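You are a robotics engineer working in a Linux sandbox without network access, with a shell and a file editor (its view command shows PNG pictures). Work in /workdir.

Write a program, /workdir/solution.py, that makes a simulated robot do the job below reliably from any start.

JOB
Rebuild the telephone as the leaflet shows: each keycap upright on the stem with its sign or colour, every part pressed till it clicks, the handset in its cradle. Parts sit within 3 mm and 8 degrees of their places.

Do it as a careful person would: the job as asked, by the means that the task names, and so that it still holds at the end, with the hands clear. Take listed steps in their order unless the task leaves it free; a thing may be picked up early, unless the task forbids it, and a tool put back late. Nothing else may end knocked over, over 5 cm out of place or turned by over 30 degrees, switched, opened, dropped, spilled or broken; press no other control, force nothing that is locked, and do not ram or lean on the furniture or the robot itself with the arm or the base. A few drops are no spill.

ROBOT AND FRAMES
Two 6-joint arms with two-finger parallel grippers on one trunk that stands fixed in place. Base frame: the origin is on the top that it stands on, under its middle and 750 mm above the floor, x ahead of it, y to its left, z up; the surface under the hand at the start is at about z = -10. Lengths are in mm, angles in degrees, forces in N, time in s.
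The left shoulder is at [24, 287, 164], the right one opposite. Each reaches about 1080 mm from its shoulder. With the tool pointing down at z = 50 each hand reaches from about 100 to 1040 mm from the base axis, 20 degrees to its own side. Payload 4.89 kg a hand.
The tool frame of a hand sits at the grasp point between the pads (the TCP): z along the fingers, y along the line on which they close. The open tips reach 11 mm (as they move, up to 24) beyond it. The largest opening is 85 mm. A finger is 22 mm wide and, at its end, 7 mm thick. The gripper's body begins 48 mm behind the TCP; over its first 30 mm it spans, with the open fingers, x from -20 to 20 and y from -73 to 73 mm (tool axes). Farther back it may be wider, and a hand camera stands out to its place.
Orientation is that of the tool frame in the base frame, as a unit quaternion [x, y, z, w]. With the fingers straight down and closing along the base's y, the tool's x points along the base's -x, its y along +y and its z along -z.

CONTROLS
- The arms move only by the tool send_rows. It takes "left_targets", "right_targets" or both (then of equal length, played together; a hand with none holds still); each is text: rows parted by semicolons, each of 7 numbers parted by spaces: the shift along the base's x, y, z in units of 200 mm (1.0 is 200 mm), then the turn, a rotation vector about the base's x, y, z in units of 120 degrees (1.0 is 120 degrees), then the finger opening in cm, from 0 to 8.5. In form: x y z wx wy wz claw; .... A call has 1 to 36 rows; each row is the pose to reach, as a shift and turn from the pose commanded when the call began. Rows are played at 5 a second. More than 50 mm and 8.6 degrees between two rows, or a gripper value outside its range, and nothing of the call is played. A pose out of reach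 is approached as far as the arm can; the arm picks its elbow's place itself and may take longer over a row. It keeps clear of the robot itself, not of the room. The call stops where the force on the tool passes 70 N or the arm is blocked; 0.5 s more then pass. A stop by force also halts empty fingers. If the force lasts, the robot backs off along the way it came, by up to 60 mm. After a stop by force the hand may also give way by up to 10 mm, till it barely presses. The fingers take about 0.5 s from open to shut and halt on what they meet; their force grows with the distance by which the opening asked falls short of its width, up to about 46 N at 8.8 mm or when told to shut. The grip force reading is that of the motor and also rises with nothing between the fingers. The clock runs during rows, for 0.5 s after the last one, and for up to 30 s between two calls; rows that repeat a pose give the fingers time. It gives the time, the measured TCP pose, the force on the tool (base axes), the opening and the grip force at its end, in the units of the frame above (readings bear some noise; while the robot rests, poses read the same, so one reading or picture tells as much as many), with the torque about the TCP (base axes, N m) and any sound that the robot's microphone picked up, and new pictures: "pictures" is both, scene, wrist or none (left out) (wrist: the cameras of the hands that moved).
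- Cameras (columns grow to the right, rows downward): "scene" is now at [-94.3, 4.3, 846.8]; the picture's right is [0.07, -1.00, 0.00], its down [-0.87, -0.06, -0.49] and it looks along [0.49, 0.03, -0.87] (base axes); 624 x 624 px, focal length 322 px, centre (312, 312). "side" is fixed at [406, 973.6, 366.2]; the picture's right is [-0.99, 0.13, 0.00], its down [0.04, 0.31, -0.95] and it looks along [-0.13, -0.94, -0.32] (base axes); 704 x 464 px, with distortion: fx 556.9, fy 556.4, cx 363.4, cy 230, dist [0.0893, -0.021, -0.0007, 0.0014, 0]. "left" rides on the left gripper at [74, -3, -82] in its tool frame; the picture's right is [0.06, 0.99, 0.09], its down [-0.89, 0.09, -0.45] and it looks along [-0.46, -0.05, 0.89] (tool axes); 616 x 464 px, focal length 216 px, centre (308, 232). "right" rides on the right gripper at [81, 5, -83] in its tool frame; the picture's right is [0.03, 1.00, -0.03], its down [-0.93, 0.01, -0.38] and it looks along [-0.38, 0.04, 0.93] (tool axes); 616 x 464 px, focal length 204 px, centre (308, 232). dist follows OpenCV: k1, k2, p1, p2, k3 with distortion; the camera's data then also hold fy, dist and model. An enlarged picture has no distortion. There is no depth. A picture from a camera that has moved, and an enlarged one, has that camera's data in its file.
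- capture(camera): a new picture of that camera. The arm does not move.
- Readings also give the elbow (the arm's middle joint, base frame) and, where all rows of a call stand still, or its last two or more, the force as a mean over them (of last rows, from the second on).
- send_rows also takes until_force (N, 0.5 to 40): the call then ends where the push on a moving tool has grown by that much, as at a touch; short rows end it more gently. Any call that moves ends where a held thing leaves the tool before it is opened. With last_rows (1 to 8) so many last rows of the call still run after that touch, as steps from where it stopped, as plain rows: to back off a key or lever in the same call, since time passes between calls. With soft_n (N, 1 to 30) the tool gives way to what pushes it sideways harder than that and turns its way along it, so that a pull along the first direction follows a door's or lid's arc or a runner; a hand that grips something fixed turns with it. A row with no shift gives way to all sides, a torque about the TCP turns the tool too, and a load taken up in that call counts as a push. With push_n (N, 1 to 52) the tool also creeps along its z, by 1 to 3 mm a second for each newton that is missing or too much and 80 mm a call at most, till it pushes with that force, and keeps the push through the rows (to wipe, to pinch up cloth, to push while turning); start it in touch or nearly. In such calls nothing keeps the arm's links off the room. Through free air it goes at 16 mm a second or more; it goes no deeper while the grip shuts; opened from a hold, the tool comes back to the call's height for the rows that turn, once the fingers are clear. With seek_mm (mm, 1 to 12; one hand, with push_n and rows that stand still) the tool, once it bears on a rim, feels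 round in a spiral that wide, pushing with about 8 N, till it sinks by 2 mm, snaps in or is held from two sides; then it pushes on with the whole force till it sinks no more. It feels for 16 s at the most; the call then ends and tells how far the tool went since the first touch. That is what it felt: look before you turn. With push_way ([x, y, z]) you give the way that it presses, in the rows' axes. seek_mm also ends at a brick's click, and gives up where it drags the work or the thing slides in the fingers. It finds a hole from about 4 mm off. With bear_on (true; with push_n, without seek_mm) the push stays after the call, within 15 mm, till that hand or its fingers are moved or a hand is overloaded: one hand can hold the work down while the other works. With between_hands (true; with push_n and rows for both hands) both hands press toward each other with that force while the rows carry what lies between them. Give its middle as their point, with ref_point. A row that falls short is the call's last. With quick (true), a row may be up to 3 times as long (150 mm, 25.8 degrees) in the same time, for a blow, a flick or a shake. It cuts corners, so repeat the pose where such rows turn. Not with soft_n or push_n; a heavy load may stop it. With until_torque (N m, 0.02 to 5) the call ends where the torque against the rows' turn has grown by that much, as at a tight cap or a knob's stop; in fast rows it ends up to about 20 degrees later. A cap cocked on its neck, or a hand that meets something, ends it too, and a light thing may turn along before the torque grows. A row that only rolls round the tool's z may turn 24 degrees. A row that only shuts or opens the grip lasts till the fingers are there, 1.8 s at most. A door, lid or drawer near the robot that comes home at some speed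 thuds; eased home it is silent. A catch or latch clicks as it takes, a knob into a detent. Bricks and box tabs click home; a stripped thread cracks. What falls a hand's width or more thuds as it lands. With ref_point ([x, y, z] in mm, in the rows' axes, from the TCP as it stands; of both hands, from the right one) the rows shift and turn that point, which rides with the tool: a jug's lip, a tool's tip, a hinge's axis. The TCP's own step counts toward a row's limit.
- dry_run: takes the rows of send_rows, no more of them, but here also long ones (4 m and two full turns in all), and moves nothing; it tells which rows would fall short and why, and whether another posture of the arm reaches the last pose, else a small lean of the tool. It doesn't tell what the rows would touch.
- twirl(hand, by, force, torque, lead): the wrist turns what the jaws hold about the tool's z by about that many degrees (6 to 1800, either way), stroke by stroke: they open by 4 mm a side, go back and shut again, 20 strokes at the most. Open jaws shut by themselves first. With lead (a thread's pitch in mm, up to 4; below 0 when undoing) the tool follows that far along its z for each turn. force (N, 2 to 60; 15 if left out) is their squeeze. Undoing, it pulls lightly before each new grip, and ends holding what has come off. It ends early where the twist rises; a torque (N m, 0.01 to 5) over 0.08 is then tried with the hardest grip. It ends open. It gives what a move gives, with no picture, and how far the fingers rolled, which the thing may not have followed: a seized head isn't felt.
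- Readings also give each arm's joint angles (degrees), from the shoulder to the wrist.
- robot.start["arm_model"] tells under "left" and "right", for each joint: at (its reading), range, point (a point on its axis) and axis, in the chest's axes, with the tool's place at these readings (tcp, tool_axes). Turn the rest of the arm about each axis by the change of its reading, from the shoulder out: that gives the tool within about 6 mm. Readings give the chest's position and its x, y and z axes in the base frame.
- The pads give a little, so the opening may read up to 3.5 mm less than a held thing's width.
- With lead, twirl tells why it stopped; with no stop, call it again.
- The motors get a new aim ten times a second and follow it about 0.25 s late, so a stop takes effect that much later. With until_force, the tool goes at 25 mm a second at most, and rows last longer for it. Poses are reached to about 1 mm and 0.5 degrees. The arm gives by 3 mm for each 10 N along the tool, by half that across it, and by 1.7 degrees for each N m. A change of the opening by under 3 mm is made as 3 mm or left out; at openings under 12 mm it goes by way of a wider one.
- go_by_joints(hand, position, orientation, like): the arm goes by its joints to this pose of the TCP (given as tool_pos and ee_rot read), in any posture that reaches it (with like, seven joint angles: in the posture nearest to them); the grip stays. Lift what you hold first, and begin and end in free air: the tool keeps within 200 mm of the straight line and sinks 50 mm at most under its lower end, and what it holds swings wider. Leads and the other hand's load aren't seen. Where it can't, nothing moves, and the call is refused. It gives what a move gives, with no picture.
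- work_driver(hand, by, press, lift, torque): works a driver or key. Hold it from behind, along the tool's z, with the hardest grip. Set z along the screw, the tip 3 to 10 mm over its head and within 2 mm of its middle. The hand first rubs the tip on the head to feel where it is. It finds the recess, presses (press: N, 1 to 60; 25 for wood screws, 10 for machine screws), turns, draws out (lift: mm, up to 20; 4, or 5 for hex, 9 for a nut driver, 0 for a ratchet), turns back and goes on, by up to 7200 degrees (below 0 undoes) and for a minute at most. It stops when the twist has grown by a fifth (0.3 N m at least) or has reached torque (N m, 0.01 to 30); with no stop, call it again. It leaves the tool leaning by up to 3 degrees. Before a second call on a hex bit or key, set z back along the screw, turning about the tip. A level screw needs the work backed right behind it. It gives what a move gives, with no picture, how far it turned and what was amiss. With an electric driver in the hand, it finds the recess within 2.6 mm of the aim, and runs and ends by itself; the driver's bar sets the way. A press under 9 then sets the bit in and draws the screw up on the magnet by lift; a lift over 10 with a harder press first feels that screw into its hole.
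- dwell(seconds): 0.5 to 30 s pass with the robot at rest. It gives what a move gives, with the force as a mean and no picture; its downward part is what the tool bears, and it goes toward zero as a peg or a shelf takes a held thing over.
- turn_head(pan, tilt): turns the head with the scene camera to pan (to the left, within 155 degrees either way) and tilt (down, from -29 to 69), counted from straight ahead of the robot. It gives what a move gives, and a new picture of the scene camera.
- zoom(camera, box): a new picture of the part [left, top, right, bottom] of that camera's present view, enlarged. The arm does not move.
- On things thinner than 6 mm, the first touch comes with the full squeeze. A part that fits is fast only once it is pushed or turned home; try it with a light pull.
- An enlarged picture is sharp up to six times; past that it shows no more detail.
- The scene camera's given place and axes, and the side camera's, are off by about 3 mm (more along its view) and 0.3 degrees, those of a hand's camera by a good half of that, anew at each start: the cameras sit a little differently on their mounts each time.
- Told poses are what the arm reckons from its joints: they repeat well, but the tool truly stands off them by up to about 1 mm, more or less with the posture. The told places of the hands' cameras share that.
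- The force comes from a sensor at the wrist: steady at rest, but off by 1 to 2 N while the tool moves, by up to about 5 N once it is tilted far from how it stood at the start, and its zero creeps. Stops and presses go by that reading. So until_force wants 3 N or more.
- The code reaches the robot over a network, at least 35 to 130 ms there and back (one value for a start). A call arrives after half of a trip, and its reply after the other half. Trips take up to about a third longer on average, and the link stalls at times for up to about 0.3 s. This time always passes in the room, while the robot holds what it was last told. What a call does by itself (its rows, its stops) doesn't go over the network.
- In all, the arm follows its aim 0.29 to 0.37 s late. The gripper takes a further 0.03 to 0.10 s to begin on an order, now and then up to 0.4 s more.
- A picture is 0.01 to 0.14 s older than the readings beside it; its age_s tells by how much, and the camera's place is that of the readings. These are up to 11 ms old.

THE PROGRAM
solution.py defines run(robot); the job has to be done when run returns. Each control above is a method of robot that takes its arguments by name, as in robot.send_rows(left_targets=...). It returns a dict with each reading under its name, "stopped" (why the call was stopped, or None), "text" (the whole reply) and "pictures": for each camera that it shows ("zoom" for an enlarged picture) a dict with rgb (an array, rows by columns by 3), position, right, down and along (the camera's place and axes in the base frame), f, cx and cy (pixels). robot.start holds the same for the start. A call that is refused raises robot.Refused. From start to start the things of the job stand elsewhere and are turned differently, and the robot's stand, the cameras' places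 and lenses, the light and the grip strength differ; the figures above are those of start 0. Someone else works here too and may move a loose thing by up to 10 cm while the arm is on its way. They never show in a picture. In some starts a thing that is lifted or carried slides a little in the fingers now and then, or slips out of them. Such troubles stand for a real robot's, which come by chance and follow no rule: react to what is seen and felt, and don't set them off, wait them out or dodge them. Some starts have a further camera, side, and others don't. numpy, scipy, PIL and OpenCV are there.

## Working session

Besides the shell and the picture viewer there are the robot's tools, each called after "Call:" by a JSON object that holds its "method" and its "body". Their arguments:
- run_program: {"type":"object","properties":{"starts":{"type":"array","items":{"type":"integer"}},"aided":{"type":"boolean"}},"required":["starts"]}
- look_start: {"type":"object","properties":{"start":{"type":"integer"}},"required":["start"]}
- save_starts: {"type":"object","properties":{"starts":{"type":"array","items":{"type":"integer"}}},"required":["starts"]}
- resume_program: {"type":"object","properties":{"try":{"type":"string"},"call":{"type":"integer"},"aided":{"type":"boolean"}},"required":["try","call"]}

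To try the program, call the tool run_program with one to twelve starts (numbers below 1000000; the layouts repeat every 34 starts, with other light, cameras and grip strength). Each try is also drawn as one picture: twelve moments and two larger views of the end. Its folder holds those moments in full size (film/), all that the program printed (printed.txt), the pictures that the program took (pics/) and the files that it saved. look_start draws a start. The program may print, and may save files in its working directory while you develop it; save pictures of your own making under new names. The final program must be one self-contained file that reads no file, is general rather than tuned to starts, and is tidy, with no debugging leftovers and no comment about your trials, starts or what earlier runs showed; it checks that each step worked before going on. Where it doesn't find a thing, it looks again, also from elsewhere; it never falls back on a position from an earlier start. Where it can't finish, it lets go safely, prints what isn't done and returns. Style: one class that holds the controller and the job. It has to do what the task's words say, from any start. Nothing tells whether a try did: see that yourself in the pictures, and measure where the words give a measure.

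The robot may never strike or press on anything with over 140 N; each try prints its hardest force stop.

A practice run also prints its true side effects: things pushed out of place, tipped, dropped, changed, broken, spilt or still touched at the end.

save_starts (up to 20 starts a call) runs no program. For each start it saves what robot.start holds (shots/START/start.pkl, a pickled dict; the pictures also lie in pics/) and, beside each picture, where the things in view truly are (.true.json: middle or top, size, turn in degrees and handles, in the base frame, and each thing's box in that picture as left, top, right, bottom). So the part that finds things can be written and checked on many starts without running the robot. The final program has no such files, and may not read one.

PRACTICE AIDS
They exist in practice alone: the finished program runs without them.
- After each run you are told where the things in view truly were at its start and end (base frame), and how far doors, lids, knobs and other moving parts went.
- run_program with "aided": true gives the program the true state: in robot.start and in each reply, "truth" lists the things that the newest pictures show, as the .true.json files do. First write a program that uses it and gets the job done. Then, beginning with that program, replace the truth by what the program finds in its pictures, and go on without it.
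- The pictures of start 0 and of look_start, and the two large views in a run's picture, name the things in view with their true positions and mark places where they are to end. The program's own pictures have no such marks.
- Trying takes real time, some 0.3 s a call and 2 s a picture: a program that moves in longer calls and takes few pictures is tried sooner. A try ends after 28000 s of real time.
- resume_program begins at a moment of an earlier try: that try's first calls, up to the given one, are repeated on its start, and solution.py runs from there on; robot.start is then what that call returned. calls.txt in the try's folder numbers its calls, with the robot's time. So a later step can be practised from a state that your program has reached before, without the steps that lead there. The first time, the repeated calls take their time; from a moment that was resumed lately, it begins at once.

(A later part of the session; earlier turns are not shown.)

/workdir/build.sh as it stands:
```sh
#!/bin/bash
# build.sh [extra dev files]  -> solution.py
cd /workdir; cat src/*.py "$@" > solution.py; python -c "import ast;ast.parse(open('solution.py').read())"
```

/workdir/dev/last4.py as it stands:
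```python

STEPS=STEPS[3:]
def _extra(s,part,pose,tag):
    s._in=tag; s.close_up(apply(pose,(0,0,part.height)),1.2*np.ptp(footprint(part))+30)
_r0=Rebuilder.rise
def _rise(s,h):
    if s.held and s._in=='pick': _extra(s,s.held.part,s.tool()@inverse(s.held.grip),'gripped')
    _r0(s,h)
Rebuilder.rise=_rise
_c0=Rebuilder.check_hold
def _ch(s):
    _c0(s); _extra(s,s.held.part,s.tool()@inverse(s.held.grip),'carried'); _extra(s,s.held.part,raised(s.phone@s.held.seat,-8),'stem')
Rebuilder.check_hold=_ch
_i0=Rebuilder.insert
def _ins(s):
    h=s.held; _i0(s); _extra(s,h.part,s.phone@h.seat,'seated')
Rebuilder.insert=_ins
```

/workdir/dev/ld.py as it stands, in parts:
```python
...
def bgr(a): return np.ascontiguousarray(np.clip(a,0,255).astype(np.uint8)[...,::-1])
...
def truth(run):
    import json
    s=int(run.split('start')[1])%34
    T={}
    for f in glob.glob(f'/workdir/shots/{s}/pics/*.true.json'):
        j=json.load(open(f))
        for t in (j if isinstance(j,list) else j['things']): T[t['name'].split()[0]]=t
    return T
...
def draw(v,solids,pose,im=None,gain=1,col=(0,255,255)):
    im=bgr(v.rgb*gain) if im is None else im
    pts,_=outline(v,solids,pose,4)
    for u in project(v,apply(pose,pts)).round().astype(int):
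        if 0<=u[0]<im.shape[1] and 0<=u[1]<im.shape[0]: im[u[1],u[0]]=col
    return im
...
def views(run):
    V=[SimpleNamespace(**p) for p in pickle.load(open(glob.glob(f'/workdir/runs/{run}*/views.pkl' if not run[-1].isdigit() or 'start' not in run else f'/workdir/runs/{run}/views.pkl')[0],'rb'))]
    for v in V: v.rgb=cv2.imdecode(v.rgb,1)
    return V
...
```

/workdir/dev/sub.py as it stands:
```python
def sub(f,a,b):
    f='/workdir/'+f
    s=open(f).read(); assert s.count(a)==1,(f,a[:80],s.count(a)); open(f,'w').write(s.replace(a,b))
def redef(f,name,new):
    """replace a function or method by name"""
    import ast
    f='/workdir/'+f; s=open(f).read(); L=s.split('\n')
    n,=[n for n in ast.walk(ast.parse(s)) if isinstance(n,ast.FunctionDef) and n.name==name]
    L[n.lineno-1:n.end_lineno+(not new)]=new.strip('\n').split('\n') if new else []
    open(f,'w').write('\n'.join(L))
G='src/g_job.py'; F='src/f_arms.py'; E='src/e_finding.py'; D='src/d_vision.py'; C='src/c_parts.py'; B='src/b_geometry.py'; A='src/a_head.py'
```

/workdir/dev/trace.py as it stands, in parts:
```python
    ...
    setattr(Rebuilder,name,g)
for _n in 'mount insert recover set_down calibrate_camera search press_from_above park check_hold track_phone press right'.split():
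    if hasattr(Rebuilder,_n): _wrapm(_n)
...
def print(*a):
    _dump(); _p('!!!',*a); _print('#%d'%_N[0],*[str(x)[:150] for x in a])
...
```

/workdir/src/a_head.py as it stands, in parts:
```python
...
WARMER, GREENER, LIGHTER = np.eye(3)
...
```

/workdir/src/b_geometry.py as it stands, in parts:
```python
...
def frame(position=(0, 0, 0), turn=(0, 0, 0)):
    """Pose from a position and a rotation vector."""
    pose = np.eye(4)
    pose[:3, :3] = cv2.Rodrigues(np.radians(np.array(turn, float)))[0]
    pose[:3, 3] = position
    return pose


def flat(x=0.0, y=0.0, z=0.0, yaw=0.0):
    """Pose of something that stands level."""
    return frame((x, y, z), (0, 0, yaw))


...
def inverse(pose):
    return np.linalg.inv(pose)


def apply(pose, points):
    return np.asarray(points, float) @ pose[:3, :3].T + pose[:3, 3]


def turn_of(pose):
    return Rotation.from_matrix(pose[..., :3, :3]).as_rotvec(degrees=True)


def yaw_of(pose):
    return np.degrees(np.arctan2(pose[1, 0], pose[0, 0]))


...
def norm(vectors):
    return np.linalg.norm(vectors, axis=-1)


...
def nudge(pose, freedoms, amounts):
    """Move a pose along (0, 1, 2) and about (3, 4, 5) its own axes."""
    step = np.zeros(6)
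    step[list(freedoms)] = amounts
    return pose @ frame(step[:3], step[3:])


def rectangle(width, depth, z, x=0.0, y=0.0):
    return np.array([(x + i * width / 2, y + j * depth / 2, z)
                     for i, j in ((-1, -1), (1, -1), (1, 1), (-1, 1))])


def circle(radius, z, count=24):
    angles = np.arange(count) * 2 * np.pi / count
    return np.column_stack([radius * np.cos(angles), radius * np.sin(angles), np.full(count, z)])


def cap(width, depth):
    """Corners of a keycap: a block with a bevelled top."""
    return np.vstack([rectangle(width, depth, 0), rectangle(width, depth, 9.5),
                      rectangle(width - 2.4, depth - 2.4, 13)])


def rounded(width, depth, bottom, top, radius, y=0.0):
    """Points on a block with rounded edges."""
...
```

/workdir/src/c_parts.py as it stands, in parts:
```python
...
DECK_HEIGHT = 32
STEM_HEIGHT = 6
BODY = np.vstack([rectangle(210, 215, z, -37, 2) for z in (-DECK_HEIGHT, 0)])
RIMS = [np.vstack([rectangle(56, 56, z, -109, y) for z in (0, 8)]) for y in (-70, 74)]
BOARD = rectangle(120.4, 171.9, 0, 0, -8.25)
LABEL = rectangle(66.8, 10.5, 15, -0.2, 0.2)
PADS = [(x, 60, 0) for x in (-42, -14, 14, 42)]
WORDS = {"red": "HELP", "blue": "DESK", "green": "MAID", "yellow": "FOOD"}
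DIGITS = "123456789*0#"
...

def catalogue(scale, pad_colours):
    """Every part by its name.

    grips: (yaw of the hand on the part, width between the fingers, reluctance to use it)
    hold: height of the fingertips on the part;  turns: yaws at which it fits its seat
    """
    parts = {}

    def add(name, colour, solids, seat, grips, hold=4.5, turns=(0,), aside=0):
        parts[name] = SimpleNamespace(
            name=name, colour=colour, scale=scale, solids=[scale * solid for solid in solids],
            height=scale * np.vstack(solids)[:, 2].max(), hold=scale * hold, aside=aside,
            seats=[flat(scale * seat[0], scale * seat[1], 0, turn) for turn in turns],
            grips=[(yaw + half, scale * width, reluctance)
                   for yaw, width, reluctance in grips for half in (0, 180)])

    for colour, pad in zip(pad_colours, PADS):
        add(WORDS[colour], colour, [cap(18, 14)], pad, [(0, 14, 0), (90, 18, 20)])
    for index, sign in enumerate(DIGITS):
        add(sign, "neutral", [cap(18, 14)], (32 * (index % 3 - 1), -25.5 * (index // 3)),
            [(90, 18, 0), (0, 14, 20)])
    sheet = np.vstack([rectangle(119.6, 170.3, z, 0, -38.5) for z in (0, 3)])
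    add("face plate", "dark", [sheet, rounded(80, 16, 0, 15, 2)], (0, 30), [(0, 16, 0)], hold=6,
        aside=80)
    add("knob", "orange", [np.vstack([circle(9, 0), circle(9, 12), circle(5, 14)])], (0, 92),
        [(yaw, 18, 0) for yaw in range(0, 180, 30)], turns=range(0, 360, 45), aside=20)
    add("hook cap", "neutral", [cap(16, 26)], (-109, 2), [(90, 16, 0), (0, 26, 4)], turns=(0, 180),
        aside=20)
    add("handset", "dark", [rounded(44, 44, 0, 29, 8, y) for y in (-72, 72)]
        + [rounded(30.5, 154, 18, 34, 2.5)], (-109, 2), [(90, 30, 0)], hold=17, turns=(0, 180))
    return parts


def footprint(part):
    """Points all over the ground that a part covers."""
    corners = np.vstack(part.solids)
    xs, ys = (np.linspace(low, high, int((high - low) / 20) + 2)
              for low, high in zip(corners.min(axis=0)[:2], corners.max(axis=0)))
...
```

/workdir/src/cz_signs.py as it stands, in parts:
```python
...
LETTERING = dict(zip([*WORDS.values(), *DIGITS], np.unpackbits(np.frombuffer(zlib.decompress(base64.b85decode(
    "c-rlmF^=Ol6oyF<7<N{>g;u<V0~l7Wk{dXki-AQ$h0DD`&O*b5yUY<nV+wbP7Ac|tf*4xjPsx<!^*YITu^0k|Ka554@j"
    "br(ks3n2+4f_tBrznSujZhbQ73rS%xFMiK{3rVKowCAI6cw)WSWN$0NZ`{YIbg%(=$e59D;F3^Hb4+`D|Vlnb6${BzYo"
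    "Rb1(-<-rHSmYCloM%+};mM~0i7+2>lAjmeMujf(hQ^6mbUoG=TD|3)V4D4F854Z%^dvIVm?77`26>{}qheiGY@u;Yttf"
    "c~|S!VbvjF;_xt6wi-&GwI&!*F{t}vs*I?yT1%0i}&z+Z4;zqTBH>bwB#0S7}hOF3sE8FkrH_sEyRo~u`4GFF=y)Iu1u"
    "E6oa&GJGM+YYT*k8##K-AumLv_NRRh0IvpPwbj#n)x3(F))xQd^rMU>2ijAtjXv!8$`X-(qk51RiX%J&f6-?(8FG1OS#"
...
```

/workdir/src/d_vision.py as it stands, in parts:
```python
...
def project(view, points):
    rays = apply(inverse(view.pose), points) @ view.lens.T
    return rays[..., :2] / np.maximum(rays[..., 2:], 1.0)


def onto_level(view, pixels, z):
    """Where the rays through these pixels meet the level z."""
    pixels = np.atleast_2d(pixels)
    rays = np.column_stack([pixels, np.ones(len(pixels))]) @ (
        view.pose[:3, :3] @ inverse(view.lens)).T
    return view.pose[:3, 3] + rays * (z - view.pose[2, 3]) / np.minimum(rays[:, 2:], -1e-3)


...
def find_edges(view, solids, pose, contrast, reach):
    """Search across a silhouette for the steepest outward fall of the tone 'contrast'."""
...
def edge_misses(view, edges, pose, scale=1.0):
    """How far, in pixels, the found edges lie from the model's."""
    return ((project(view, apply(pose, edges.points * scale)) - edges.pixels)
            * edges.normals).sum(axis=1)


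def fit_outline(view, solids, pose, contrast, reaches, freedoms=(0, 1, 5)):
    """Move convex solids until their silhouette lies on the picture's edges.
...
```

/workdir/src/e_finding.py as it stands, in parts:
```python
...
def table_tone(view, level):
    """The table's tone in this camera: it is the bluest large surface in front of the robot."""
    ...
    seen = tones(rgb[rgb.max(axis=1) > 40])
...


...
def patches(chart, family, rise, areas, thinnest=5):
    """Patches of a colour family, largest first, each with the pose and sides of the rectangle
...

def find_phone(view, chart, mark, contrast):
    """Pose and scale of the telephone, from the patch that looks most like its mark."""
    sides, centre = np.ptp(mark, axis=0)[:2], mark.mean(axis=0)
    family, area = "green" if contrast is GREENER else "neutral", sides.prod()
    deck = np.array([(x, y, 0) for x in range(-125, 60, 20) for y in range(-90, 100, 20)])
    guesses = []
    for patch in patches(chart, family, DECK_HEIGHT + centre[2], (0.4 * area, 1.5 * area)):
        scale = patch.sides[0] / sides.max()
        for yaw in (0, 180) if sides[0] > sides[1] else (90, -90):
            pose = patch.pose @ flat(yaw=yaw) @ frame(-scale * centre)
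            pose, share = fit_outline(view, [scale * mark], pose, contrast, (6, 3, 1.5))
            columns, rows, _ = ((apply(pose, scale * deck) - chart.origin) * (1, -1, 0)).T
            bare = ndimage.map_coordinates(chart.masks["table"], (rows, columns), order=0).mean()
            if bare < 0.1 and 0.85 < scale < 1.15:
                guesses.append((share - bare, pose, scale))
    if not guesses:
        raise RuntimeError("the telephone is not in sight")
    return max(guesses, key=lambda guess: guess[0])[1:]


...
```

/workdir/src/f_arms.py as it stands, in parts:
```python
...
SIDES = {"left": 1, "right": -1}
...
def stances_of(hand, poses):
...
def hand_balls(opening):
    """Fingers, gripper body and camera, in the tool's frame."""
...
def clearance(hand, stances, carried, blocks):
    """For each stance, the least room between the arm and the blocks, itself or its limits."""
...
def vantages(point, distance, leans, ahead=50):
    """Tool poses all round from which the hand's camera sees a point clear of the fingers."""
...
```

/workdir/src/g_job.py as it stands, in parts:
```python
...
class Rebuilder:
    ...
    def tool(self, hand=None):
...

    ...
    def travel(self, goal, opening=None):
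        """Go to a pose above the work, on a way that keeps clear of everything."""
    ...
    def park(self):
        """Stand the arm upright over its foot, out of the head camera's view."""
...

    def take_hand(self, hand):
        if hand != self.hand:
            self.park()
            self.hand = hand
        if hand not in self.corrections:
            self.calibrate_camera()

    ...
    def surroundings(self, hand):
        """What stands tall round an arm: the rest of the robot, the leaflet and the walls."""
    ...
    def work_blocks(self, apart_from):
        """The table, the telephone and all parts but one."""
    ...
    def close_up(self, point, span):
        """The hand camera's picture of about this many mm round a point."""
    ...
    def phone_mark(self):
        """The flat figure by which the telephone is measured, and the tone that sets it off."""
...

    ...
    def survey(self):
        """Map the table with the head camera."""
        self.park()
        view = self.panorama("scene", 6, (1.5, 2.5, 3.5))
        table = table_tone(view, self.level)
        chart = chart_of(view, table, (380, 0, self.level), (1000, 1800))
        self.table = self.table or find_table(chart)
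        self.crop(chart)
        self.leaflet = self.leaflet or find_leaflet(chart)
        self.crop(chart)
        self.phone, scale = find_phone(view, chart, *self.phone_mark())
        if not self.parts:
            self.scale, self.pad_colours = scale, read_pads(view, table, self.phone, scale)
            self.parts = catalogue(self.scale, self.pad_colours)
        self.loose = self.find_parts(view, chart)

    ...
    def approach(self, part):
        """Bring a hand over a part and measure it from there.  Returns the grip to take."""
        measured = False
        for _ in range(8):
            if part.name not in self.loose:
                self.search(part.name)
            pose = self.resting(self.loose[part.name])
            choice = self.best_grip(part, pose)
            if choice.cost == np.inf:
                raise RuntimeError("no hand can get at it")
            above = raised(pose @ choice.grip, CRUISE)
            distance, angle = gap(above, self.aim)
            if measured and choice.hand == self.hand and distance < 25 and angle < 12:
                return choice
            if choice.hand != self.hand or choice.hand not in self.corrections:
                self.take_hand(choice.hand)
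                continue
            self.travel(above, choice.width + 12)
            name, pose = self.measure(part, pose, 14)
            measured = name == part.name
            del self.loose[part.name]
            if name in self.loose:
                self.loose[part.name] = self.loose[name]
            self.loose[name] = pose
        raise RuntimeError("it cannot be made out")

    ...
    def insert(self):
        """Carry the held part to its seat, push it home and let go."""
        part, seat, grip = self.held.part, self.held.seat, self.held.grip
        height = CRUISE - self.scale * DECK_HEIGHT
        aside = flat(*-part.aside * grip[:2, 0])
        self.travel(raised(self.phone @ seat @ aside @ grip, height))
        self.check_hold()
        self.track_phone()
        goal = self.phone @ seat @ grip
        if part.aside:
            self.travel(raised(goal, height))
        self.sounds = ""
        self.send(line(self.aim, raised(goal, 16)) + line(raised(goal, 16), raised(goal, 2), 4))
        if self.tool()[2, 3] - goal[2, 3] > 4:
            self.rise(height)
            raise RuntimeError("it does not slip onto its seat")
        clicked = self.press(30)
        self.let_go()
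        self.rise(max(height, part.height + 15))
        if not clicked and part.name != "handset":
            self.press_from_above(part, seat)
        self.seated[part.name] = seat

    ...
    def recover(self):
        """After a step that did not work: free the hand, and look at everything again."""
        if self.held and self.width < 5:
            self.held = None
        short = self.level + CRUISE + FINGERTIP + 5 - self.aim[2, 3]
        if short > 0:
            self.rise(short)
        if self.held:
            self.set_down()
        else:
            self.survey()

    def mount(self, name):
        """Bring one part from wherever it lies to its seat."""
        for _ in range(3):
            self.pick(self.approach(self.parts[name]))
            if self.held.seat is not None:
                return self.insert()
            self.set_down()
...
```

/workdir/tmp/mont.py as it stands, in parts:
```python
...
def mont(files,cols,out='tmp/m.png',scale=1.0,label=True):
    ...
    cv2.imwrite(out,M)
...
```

View /workdir/tmp/m.png

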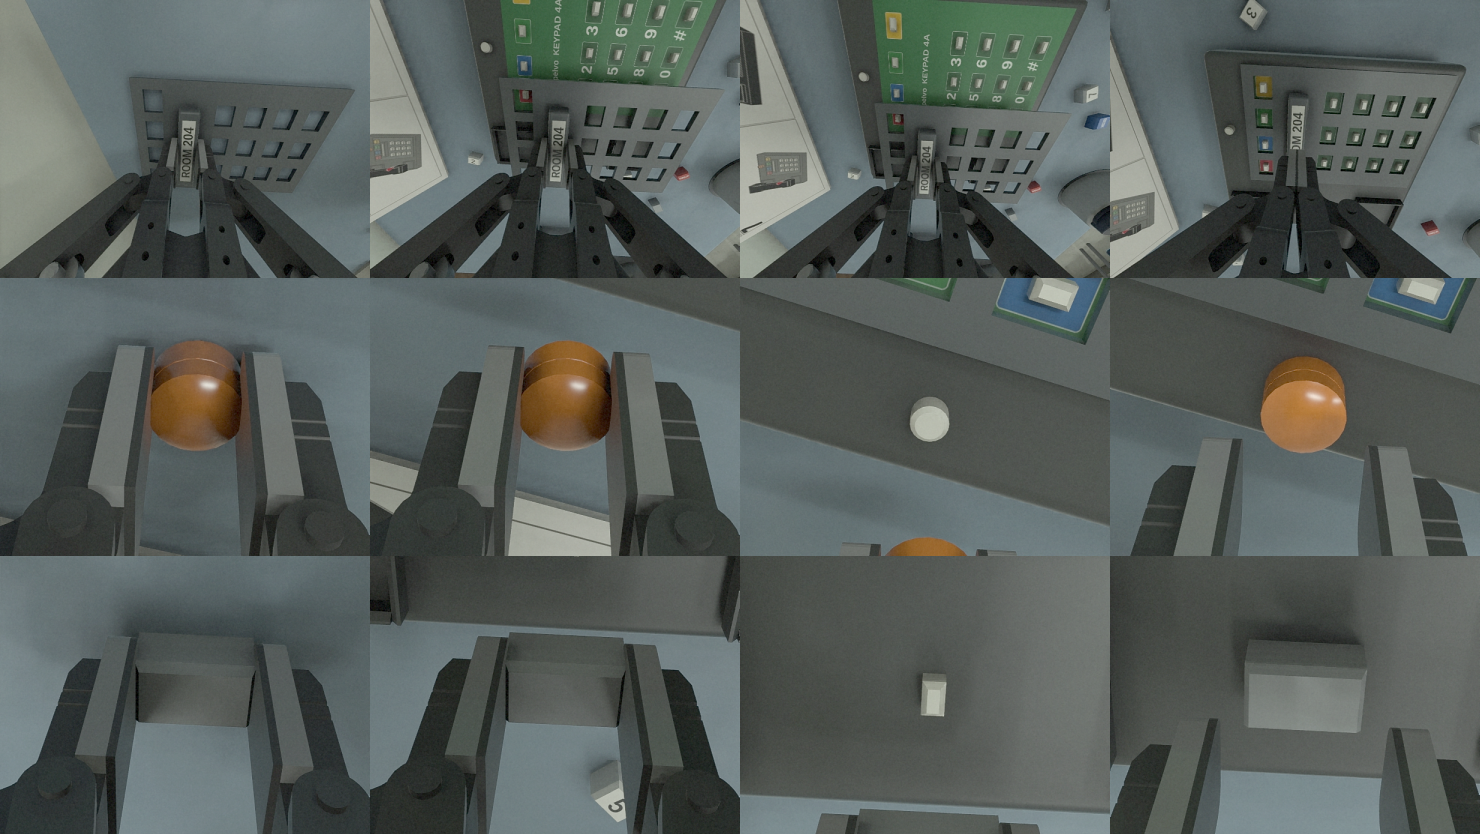

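```bash
cd /workdir && python - <<'E'
exec(open('/workdir/dev/ld.py').read())
ims=[]
ST={'knob':np.vstack([circle(4,0),circle(4,8)]),'hook cap':np.vstack([rectangle(8,5,0),rectangle(8,5,6)])}
for r in ('011_start12','011_start0','011_start5'):
    V=views(r)
    for i,v in enumerate(V):
        P=catalogue(v.scale,list(WORDS))
        if v.tag=='stem' and v.held[0] in ST:
            p=P[v.held[0]]; ph=V[i+2].phone if i+2<len(V) else v.phone
            q,s=fit_outline(v,[v.scale*ST[p.name]],ph@p.seats[0],LIGHTER,(3,1.5,0.8),(0,1))
            print(r,i,p.name,(inverse(ph@p.seats[0])@q)[:2,3],q[:3,3],round(s,2), 'yaw %.2f'%yaw_of(ph),v.truth['telephone'].get('turn') or v.truth['telephone'])
        if v.tag in('gripped','carried') and v.held[0] in ST:
            p=P[v.held[0]]; po=v.tool@inverse(v.held[1])
            q,s=fit_outline(v,p.solids,po,WARMER,(3,1.5,0.8),(0,1))
            print('      ',v.tag,(inverse(v.tool)@q)[:3,3]-(inverse(v.tool)@po)[:3,3],round(s,2))
V=views('011_start12'); v=V[35]; P=catalogue(v.scale,list(WORDS))
ims.append(draw(v,P['handset'].solids,flat(299.0,206.2,-1.2,89.9),gain=2)); ims.append(bgr(255*(v.rgb/255.)**0.5))
V=views('011_start5'); ims+=[bgr(255*(v.rgb/255.)**0.5) for v in (V[-1],V[-6])]
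mont(ims,2)
E
grep -A12 "> insert" runs/011_start5/log.txt | grep "fit_\|n=5" | cut -c1-120
```

```text
       gripped [ 1.37 -0.29  0.  ] 0.48
       carried [ 0.64 -0.39  0.  ] 0.53
011_start12 15 knob [2.14 1.86] [ 404.37 -176.77   30.85] 0.66 yaw -88.94 {'name': 'telephone base', 'centre': [312.0, -139.0, 20.0], 'size': [213.0, 218.0, 41.0], 'yaw': -89.0, 'tilt': 0, 'foot_top_z': [0.0, 40.0]}
       gripped [0.66 1.28 0.  ] 0.38
       carried [ 0.82 -0.18  0.  ] 0.5
011_start12 20 knob [1.03 0.17] [ 403.38 -175.95   30.85] 0.62 yaw -89.01 {'name': 'telephone base', 'centre': [312.0, -139.0, 20.0], 'size': [213.0, 218.0, 41.0], 'yaw': -89.0, 'tilt': 0, 'foot_top_z': [0.0, 40.0]}
       gripped [1.12 1.09 0.  ] 0.5
       carried [ 0.04 -0.38 -0.  ] 0.44
011_start12 25 knob [0.07 1.17] [ 404.64 -175.42   30.85] 0.66 yaw -89.02 {'name': 'telephone base', 'centre': [312.0, -139.0, 20.0], 'size': [213.0, 218.0, 41.0], 'yaw': -89.0, 'tilt': 0, 'foot_top_z': [0.0, 40.0]}
       gripped [ 0.53 -0.03  0.  ] 0.73
       carried [0.06 0.21 0.  ] 0.72
011_start12 32 hook cap [-0.85 -0.1 ] [310.43 -66.28  30.85] 0.83 yaw -89.06 {'name': 'telephone base', 'centre': [312.0, -139.0, 20.0], 'size': [213.0, 218.0, 41.0], 'yaw': -89.0, 'tilt': 0, 'foot_top_z': [0.0, 40.0]}
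       gripped [ 0.03 -0.11  0.  ] 0.7
       carried [ 1.59 -1.06 -0.  ] 0.16
011_start0 14 hook cap [-2.04 -1.44] [311.68 186.91  22.14] 0.74 yaw -86.79 {'name': 'telephone base', 'centre': [316.0, 115.0, 10.0], 'size': [210.0, 215.0, 40.0], 'yaw': -87.0, 'tilt': 0, 'foot_top_z': [-10.0, 30.0]}
       gripped [ 0.14 -0.38  0.  ] 0.6
       carried [-0.93  0.55  0.  ] 0.17
011_start0 19 hook cap [-2.13 -1.84] [311.49 186.96  22.14] 0.74 yaw -86.81 {'name': 'telephone base', 'centre': [316.0, 115.0, 10.0], 'size': [210.0, 215.0, 40.0], 'yaw': -87.0, 'tilt': 0, 'foot_top_z': [-10.0, 30.0]}
       gripped [ 0.12 -0.01  0.  ] 0.67
       carried [-2.3   0.45 -0.  ] 0.15
011_start0 24 hook cap [-2.19 -0.94] [312.39 187.07  22.14] 0.74 yaw -86.81 {'name': 'telephone base', 'centre': [316.0, 115.0, 10.0], 'size': [210.0, 215.0, 40.0], 'yaw': -87.0, 'tilt': 0, 'foot_top_z': [-10.0, 30.0]}
       gripped [-0.39 -0.14  0.  ] 0.75
       carried [-1.1 -1.1  0. ] 0.11
011_start5 14 hook cap [-1.96 -1.83] [300.21 148.38  26.11] 0.73 yaw -102.91 {'name': 'telephone base', 'centre': [285.0, 81.0, 14.0], 'size': [200.0, 204.0, 38.0], 'yaw': -103.0, 'tilt': 0, 'foot_top_z': [-5.0, 33.0]}
       gripped [ 0.14 -0.09  0.  ] 0.65
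       carried [-0.75 -1.19  0.  ] 0.13
011_start5 19 hook cap [-1.78 -1.86] [300.09 148.39  26.11] 0.73 yaw -102.94 {'name': 'telephone base', 'centre': [285.0, 81.0, 14.0], 'size': [200.0, 204.0, 38.0], 'yaw': -103.0, 'tilt': 0, 'foot_top_z': [-5.0, 33.0]}
       gripped [0.4  0.25 0.  ] 0.69
       carried [0.14 0.6  0.  ] 0.18
011_start5 24 hook cap [-2.55 -0.98] [301.11 148.94  26.11] 1.0 yaw -102.94 {'name': 'telephone base', 'centre': [285.0, 81.0, 14.0], 'size': [200.0, 204.0, 38.0], 'yaw': -103.0, 'tilt': 0, 'foot_top_z': [-5.0, 33.0]}
      fit_outline (276.0 47.3 26.1|-102.8) d(-0.1 0.3 0.0|0.1) 0.77
      #44 t=50.5 l n=5 [304.2, 39.8, 59.6] F [-0.8, 0.3, 6.0] w 15.1   
      fit_outline (276.6 45.6 26.1|-102.9) d(1.5 0.9 0.0|-0.1) 0.94
      #66 t=79.9 l n=5 [301.8, 145.5, 59.5] F [-1.2, 1.2, 9.6] w 15.1   
      fit_outline (276.5 45.8 26.1|-102.9) d(-0.2 -0.1 0.0|-0.0) 0.94
      #84 t=103.1 l n=5 [301.4, 146.1, 59.9] F [-1.9, 0.4, 10.0] w 15.1   
      #97 t=124.7 l n=5 [297.2, 127.2, 88.0] F [0.6, -0.3, -0.4] w 24.7   
      fit_outline (274.3 42.8 26.1|-101.1) d(3.4 -1.4 0.0|1.8) 0.27
```

View /workdir/tmp/m.png

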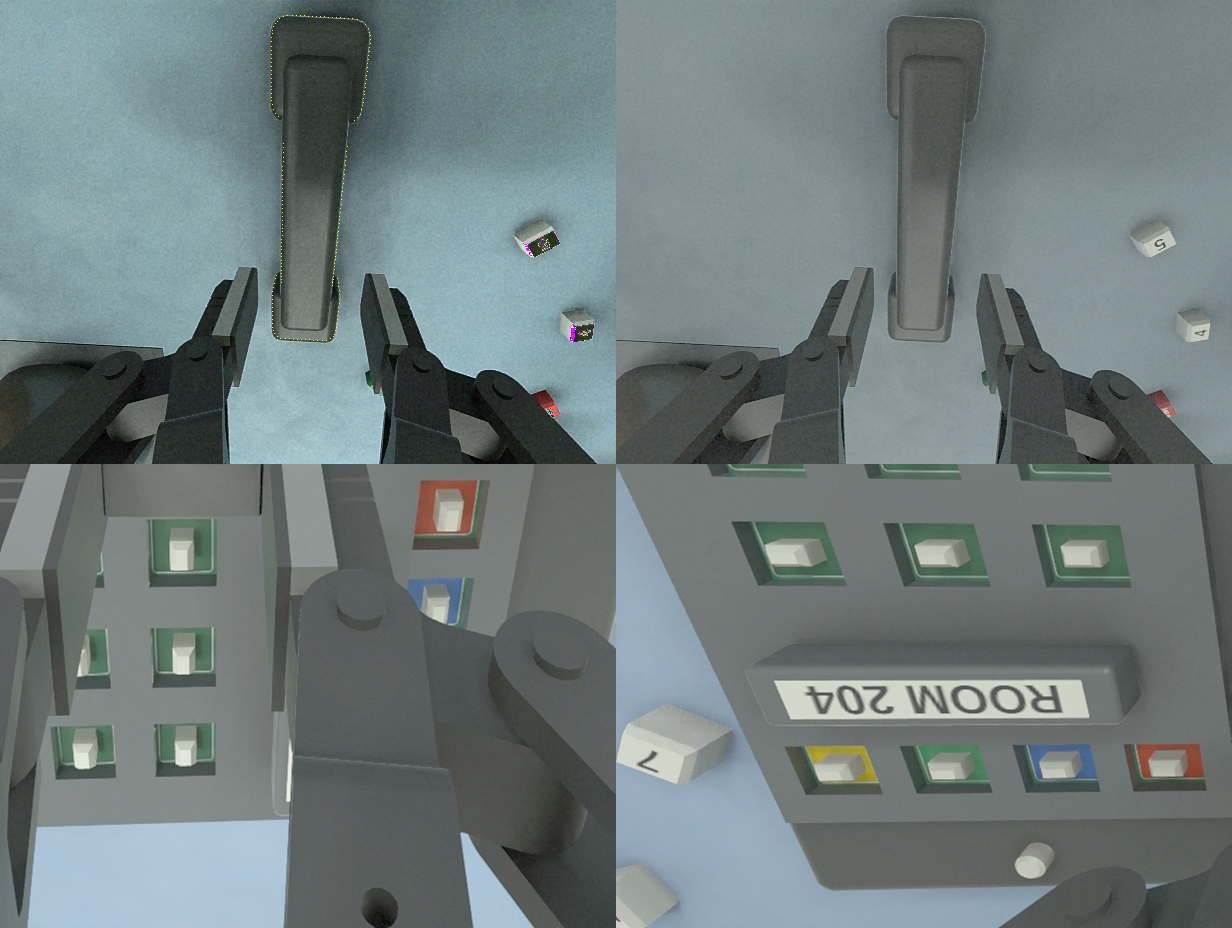

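```bash
cd /workdir && for r in 12 0 5; do grep -B8 "   calibrate " runs/011_start$r/log.txt | awk 'NR%2==0||NR==9' | cut -c7-140; done; python - <<'E'
exec(open('/workdir/dev/ld.py').read())
ims=[]
for r in ('011_start12','011_start0','011_start5'):
    V=views(r)
    for i,v in enumerate(V):
        P=catalogue(v.scale,list(WORDS)); p=P['face plate']
        if v.tag=='track_phone' and 'face plate' in v.seated:
            q,s=fit_outline(v,[v.scale*LABEL],v.phone@p.seats[0],LIGHTER,(5,3,1.5,0.8),(0,1,2,5))
            print(r,i,q[:3,3],round(s,2),(inverse(V[10].phone@p.seats[0])@q)[:3,3],(inverse(q)@v.pose)[:3,3])
        if v.tag=='gripped' and v.held[0]=='face plate':
            q,s=fit_outline(v,[v.scale*LABEL],v.tool@inverse(v.held[1]),LIGHTER,(3,1.5,0.8),(0,1,2,5))
            print(r,'on table',q[:3,3],round(s,2),v.level)
V=views('011_start12')
mont([draw(v,[1.011*BOARD],flat(309.3,-179.6,28,-89.1)) for v in V[:4]],2,scale=0.8)
E
```

```text
fit_outline (311.0 -175.5 32.6|-89.1) d(0.2 0.7 5.6|-0.0) 0.99
fit_outline (306.2 -174.7 28.5|-89.9) d(0.4 -3.1 1.5|-0.8) 0.58
fit_outline (310.1 -177.1 26.8|-89.1) d(0.4 0.2 -0.2|0.0) 0.54
fit_outline (309.3 -179.6 24.2|-90.4) d(1.2 2.3 -2.8|-1.2) 0.57
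calibrate [-1.94 -0.52  2.87] [0.03 0.2  0.1 ] phone (310.7 -176.5 31.2|-89.1) s 1.0109 level -1.15
fit_outline (315.3 81.2 22.7|-87.1) d(-0.0 -0.5 -4.3|-0.0) 0.99
fit_outline (315.3 81.1 21.6|-87.0) d(-0.9 4.0 -5.4|-0.1) 0.97
fit_outline (313.2 78.9 21.0|-87.0) d(-0.6 0.3 -6.0|0.0) 1.00
fit_outline (314.6 75.3 21.2|-87.1) d(0.7 2.1 -5.8|0.0) 0.99
calibrate [-1.9   1.86 -2.18] [-0.05 -0.06 -0.07] phone (315.6 78.1 22.1|-87.0) s 0.9989 level -9.83
fit_outline (276.2 45.8 24.2|-102.8) d(-0.1 -0.2 -2.8|-0.0) 1.00
fit_outline (275.7 45.7 25.0|-102.8) d(-0.3 0.1 -2.0|-0.1) 1.00
fit_outline (277.7 47.2 25.7|-102.8) d(0.2 0.1 -1.3|-0.0) 1.00
fit_outline (275.5 48.8 24.7|-102.9) d(0.2 -0.3 -2.3|-0.0) 0.99
calibrate [-0.72 -1.44 -0.3 ] [-0.16 -0.19  0.02] phone (275.7 47.2 26.1|-102.9) s 0.9498 level -4.28
011_start12 on table [ 246.37 -710.75    0.08] 1.0 -1.1508370363710725
011_start12 16 [ 338.82 -175.36   28.49] 0.93 [ 0.16  2.93 -2.36] [ 60.48  51.1  139.96]
011_start12 21 [ 340.32 -176.08   28.54] 0.93 [ 0.9   4.42 -2.31] [ 31.94  10.94 139.71]
011_start12 26 [ 340.68 -176.83   28.31] 0.93 [ 1.66  4.77 -2.54] [ 17.01   5.05 140.14]
011_start12 33 [ 341.11 -177.11   28.73] 1.0 [ 1.94  5.2  -2.12] [-50.68 -26.44 139.71]
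011_start0 on table [ 434.38 -277.92   -7.44] 0.85 -9.826389275490605
011_start0 15 [346.05  78.58  23.43] 1.0 [1.08 0.7  1.29] [-114.84  -88.3   144.22]
011_start0 20 [346.09  78.62  23.65] 1.0 [1.05 0.74 1.51] [-112.07  -86.74  144.21]
011_start0 25 [344.94  78.72  23.32] 1.0 [ 0.89 -0.4   1.18] [-104.08   34.28  144.74]
011_start5 on table [ 278.11 -290.17   -1.82] 1.0 -4.279654616425493
011_start5 15 [304.    40.01  27.23] 1.0 [0.86 0.36 1.12] [-110.9   -84.06  144.05]
011_start5 20 [303.89  40.16  27.21] 1.0 [0.74 0.23 1.1 ] [-108.8   -83.53  144.06]
011_start5 25 [302.07  34.03  22.97] 0.25 [ 7.11 -0.18 -3.14] [-168.24  -14.76  148.5 ]
```

View /workdir/tmp/m.png

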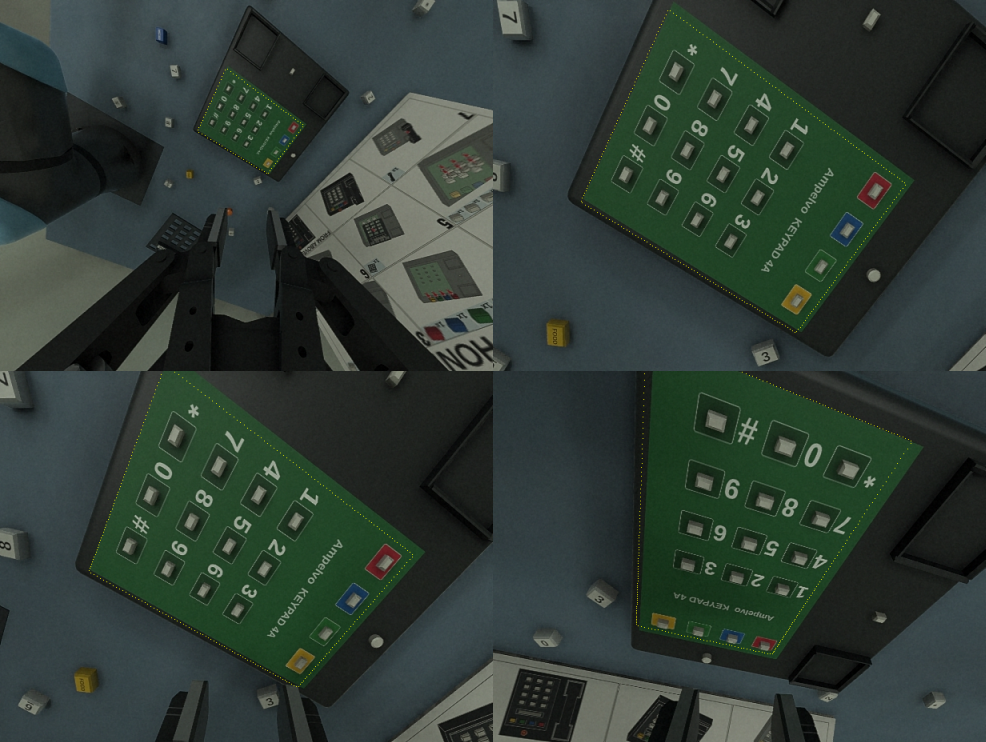

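```bash
cd /workdir && python - <<'E_'
exec(open('dev/sub.py').read())
sub(C,"LABEL = rectangle(66.8, 10.5, 15, -0.2, 0.2)","""LABEL = rectangle(66.3, 10.4, 17.1)
HOOK_STEM = np.vstack([rectangle(8, 5, z) for z in (0, 6)])
SHAFT = np.vstack([circle(4, z) for z in (0, 8)])""")
sub(C,"STEM_HEIGHT = 6\n","")
redef(C,'catalogue','''
def catalogue(scale, pad_colours):
    """Every part by its name.

    grips: (yaw of the hand on the part, width between the fingers, reluctance to use it)
    hold: height of the fingertips on the part
    turns: yaws at which it fits its seat
    stem: what it is pushed onto, if its seat is to be measured by that
    aside: how far it has to be drawn back for the hand's camera to see its seat
    """
    parts = {}

    def add(name, colour, solids, seat, grips, hold=4.5, turns=(0,), stem=None, aside=0):
        parts[name] = SimpleNamespace(
            name=name, colour=colour, scale=scale, solids=[scale * solid for solid in solids],
            height=scale * np.vstack(solids)[:, 2].max(), hold=scale * hold, stem=stem, aside=aside,
            seats=[flat(scale * seat[0], scale * seat[1], 0, turn) for turn in turns],
            grips=[(yaw + half, scale * width, reluctance)
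                   for yaw, width, reluctance in grips for half in (0, 180)])

    for colour, pad in zip(pad_colours, PADS):
        add(WORDS[colour], colour, [cap(18, 14)], pad, [(0, 14, 0), (90, 18, 20)])
    for index, sign in enumerate(DIGITS):
        add(sign, "neutral", [cap(18, 14)], (32 * (index % 3 - 1), -25.5 * (index // 3)),
            [(90, 18, 0), (0, 14, 20)])
    sheet = np.vstack([rectangle(119.6, 170.3, z, 0, -38.5) for z in (0, 3)])
    add("face plate", "dark", [sheet, rounded(80, 16, 0, 17, 2)], (0, 30), [(0, 16, 0)],
        hold=7, aside=80)
    add("knob", "orange", [np.vstack([circle(9, 0), circle(9, 12), circle(5, 14)])], (0, 92),
        [(yaw, 18, 0) for yaw in range(0, 180, 30)], turns=range(0, 360, 45), stem=SHAFT, aside=20)
    add("hook cap", "neutral", [cap(16, 26)], (-109, 2), [(90, 16, 0), (0, 26, 4)],
        turns=(0, 180), stem=HOOK_STEM, aside=20)
    ends = [rounded(44, 44, 0, 29, 8, y) for y in (-72, 72)]
    add("handset", "dark", ends + [rounded(32, 154, 18, 34, 4)], (-109, 2), [(90, 32, 0)],
        hold=17, turns=(0, 180), aside=50)
    return parts
''')
sub(E,"def find_phone(view, chart, mark, contrast):","def find_phone(view, chart, mark, contrast, likely_scale):")
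sub(E,"    for patch in patches(chart, family, DECK_HEIGHT + centre[2], (0.4 * area, 1.5 * area)):","    rise = likely_scale * (DECK_HEIGHT + centre[2])\n    for patch in patches(chart, family, rise, (0.4 * area, 1.5 * area)):")
redef(E,'calibrate','''
def calibrate(views, phone, scale, first):
    """Make several views of the circuit board agree; only the first camera may set scale and height.

    Returns the correction of the camera's pose, the telephone's pose and the scale.
    """
    board, found, pose = [scale * BOARD], [], phone
    for view in views:
        pose, _ = fit_outline(view, board, pose, GREENER, (12, 12, 6), (0, 1, 2, 5))
        leaning, share = fit_outline(view, board, pose, GREENER, (3, 1.5, 1), range(6))
        if share < 0.7:
            raise RuntimeError("the telephone is not where it was")
        found.append(find_edges(view, board, leaning, GREENER, 1))
    spread = [2, 2, 2, 0.15, 0.15, 0.15, 20, 20, 5] + ([20, 5] if first else [0.02, 0.005])

    def unpack(x):
        return frame(x[:3], x[3:6]), nudge(phone, (0, 1, 5, 2), x[6:10]), scale * (1 + x[10] / 100)

    def misses(x):
        fix, place, size = unpack(x)
        return np.concatenate([x / spread] + [
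            edge_misses(SimpleNamespace(lens=view.lens, pose=view.pose @ fix), edges, place, size / scale)
            for view, edges in zip(views, found)])

    solution = least_squares(misses, np.zeros(11), loss="soft_l1")
    if np.percentile(abs(solution.fun), 90) > 3:
        raise RuntimeError("the views of the telephone disagree")
    return unpack(solution.x)
''')
redef(G,'take_hand','''
    def take_hand(self, hand):
        if hand != self.hand:
            self.park()
            self.hand = hand
''')
redef(G,'calibrate_camera','''
    def calibrate_hand_camera(self):
        """Look at the telephone from several sides, heights and leans, and make the views agree."""
        centre = apply(self.phone, self.scale * BOARD.mean(axis=0))
        blocks = self.surroundings(self.hand) + self.work_blocks(None)
        views = []
        for roll, distance, lean in ((-80, 250, 0), (-80, 105, 0), (0, 115, -25), (80, 105, 0)):
            poses = vantages(centre, distance, [lean])
            stances = stances_of(self.hand, poses)
            cramped = np.maximum(10 - clearance(self.hand, stances, hand_balls(32), blocks), 0)
            self.travel(poses[(abs(stances[:, 5] - roll) + 100 * cramped).argmin()], 32)
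            if not views:
                self.table_tones[self.hand] = table_tone(self.close_up(centre, np.inf), self.level)
            views.append(self.close_up(centre, 240))
        first, rough = not self.corrections, self.phone
        self.corrections[self.hand], self.phone, self.scale = calibrate(views, rough, self.scale, first)
        if first:
            self.level = self.phone[2, 3] - self.scale * DECK_HEIGHT
            self.parts = catalogue(self.scale, self.pad_colours)
            self.calibrate_head_camera(rough)

    def calibrate_head_camera(self, rough_phone):
        """Shift the head camera, and what it has seen, so that it shows the telephone where it is."""
        view = self.cameras["scene"]

        def seen_at(pose, z):
            return onto_level(view, project(view, pose[:3, 3]), z)[0]

        shift = self.phone[:3, 3] - seen_at(rough_phone, self.phone[2, 3])
        self.corrections["scene"] = frame(shift @ view.pose[:3, :3])
        self.loose = {name: flat(*seen_at(pose, self.level) + shift, yaw_of(pose))
                      for name, pose in self.loose.items()}
''')
redef(G,'track_phone','''
    def track_phone(self, part):
        """Measure the telephone anew, by the mark that is nearest to a part's seat."""
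        if part.stem is None:
            (mark, contrast), freedoms = self.phone_mark(), (0, 1, 5)
        else:
            mark, contrast, freedoms = part.stem + part.seats[0][:3, 3] / self.scale, LIGHTER, (0, 1)
        view = self.close_up(apply(self.phone, self.scale * mark.mean(axis=0)),
                             1.5 * norm(np.ptp(mark, axis=0)))
        pose, share = fit_outline(view, [self.scale * mark], self.phone, contrast, (5, 3, 1.5, 1), freedoms)
        if share < 0.4:
            raise RuntimeError("the telephone is not where it was")
        self.phone = pose
''')
sub(G,"self.track_phone()","self.track_phone(part)")
sub(G,"find_phone(view, chart, *self.phone_mark())","find_phone(view, chart, *self.phone_mark(), self.scale)")
sub(G,'''            if choice.hand != self.hand or choice.hand not in self.corrections:
                self.take_hand(choice.hand)
                continue
''','''            self.take_hand(choice.hand)
''')
sub(G,'''        else:
            self.survey()

''','''        else:
            self.survey()
        for hand in SIDES:
            if hand not in self.corrections:
                self.take_hand(hand)
                self.calibrate_hand_camera()

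''')
sub('dev/trace.py','calibrate_camera','calibrate_hand_camera')
sub('dev/last4.py','STEPS=STEPS[3:]\n','')
sub('dev/last4.py',"    s._in=tag; s.close_up","    if part.name not in LETTERING: s._in=tag; s.close_up")
E_
python - <<'E'
exec(open('/workdir/dev/ld.py').read())
for r in ('011_start12','011_start0','011_start5','010_start12'):
    V=views(r); 
    f,p,s=calibrate(V[1:5],V[1].phone,V[1].scale,True); print(f[:3,3],turn_of(f),p[:3,3],s,p[2,3]-32*s)
E
./build.sh dev/trace.py dev/last4.py
```

```text
[-1.82  0.12  1.78] [0.08 0.17 0.01] [ 310.46 -176.53   31.75] 1.0131140403719714 -0.6685036592051681
[-1.9   1.86 -2.17] [-0.05 -0.06 -0.07] [315.57  78.1   22.14] 0.9989129527361843 -9.829708956471908
[-0.73 -1.45 -0.3 ] [-0.16 -0.19  0.02] [275.69  47.23  26.11] 0.9497772217267552 -4.278579627232176
[-1.71  0.6   1.67] [0.19 0.12 0.03] [ 310.33 -176.47   32.25] 1.011744070452617 -0.13020057460342116
```

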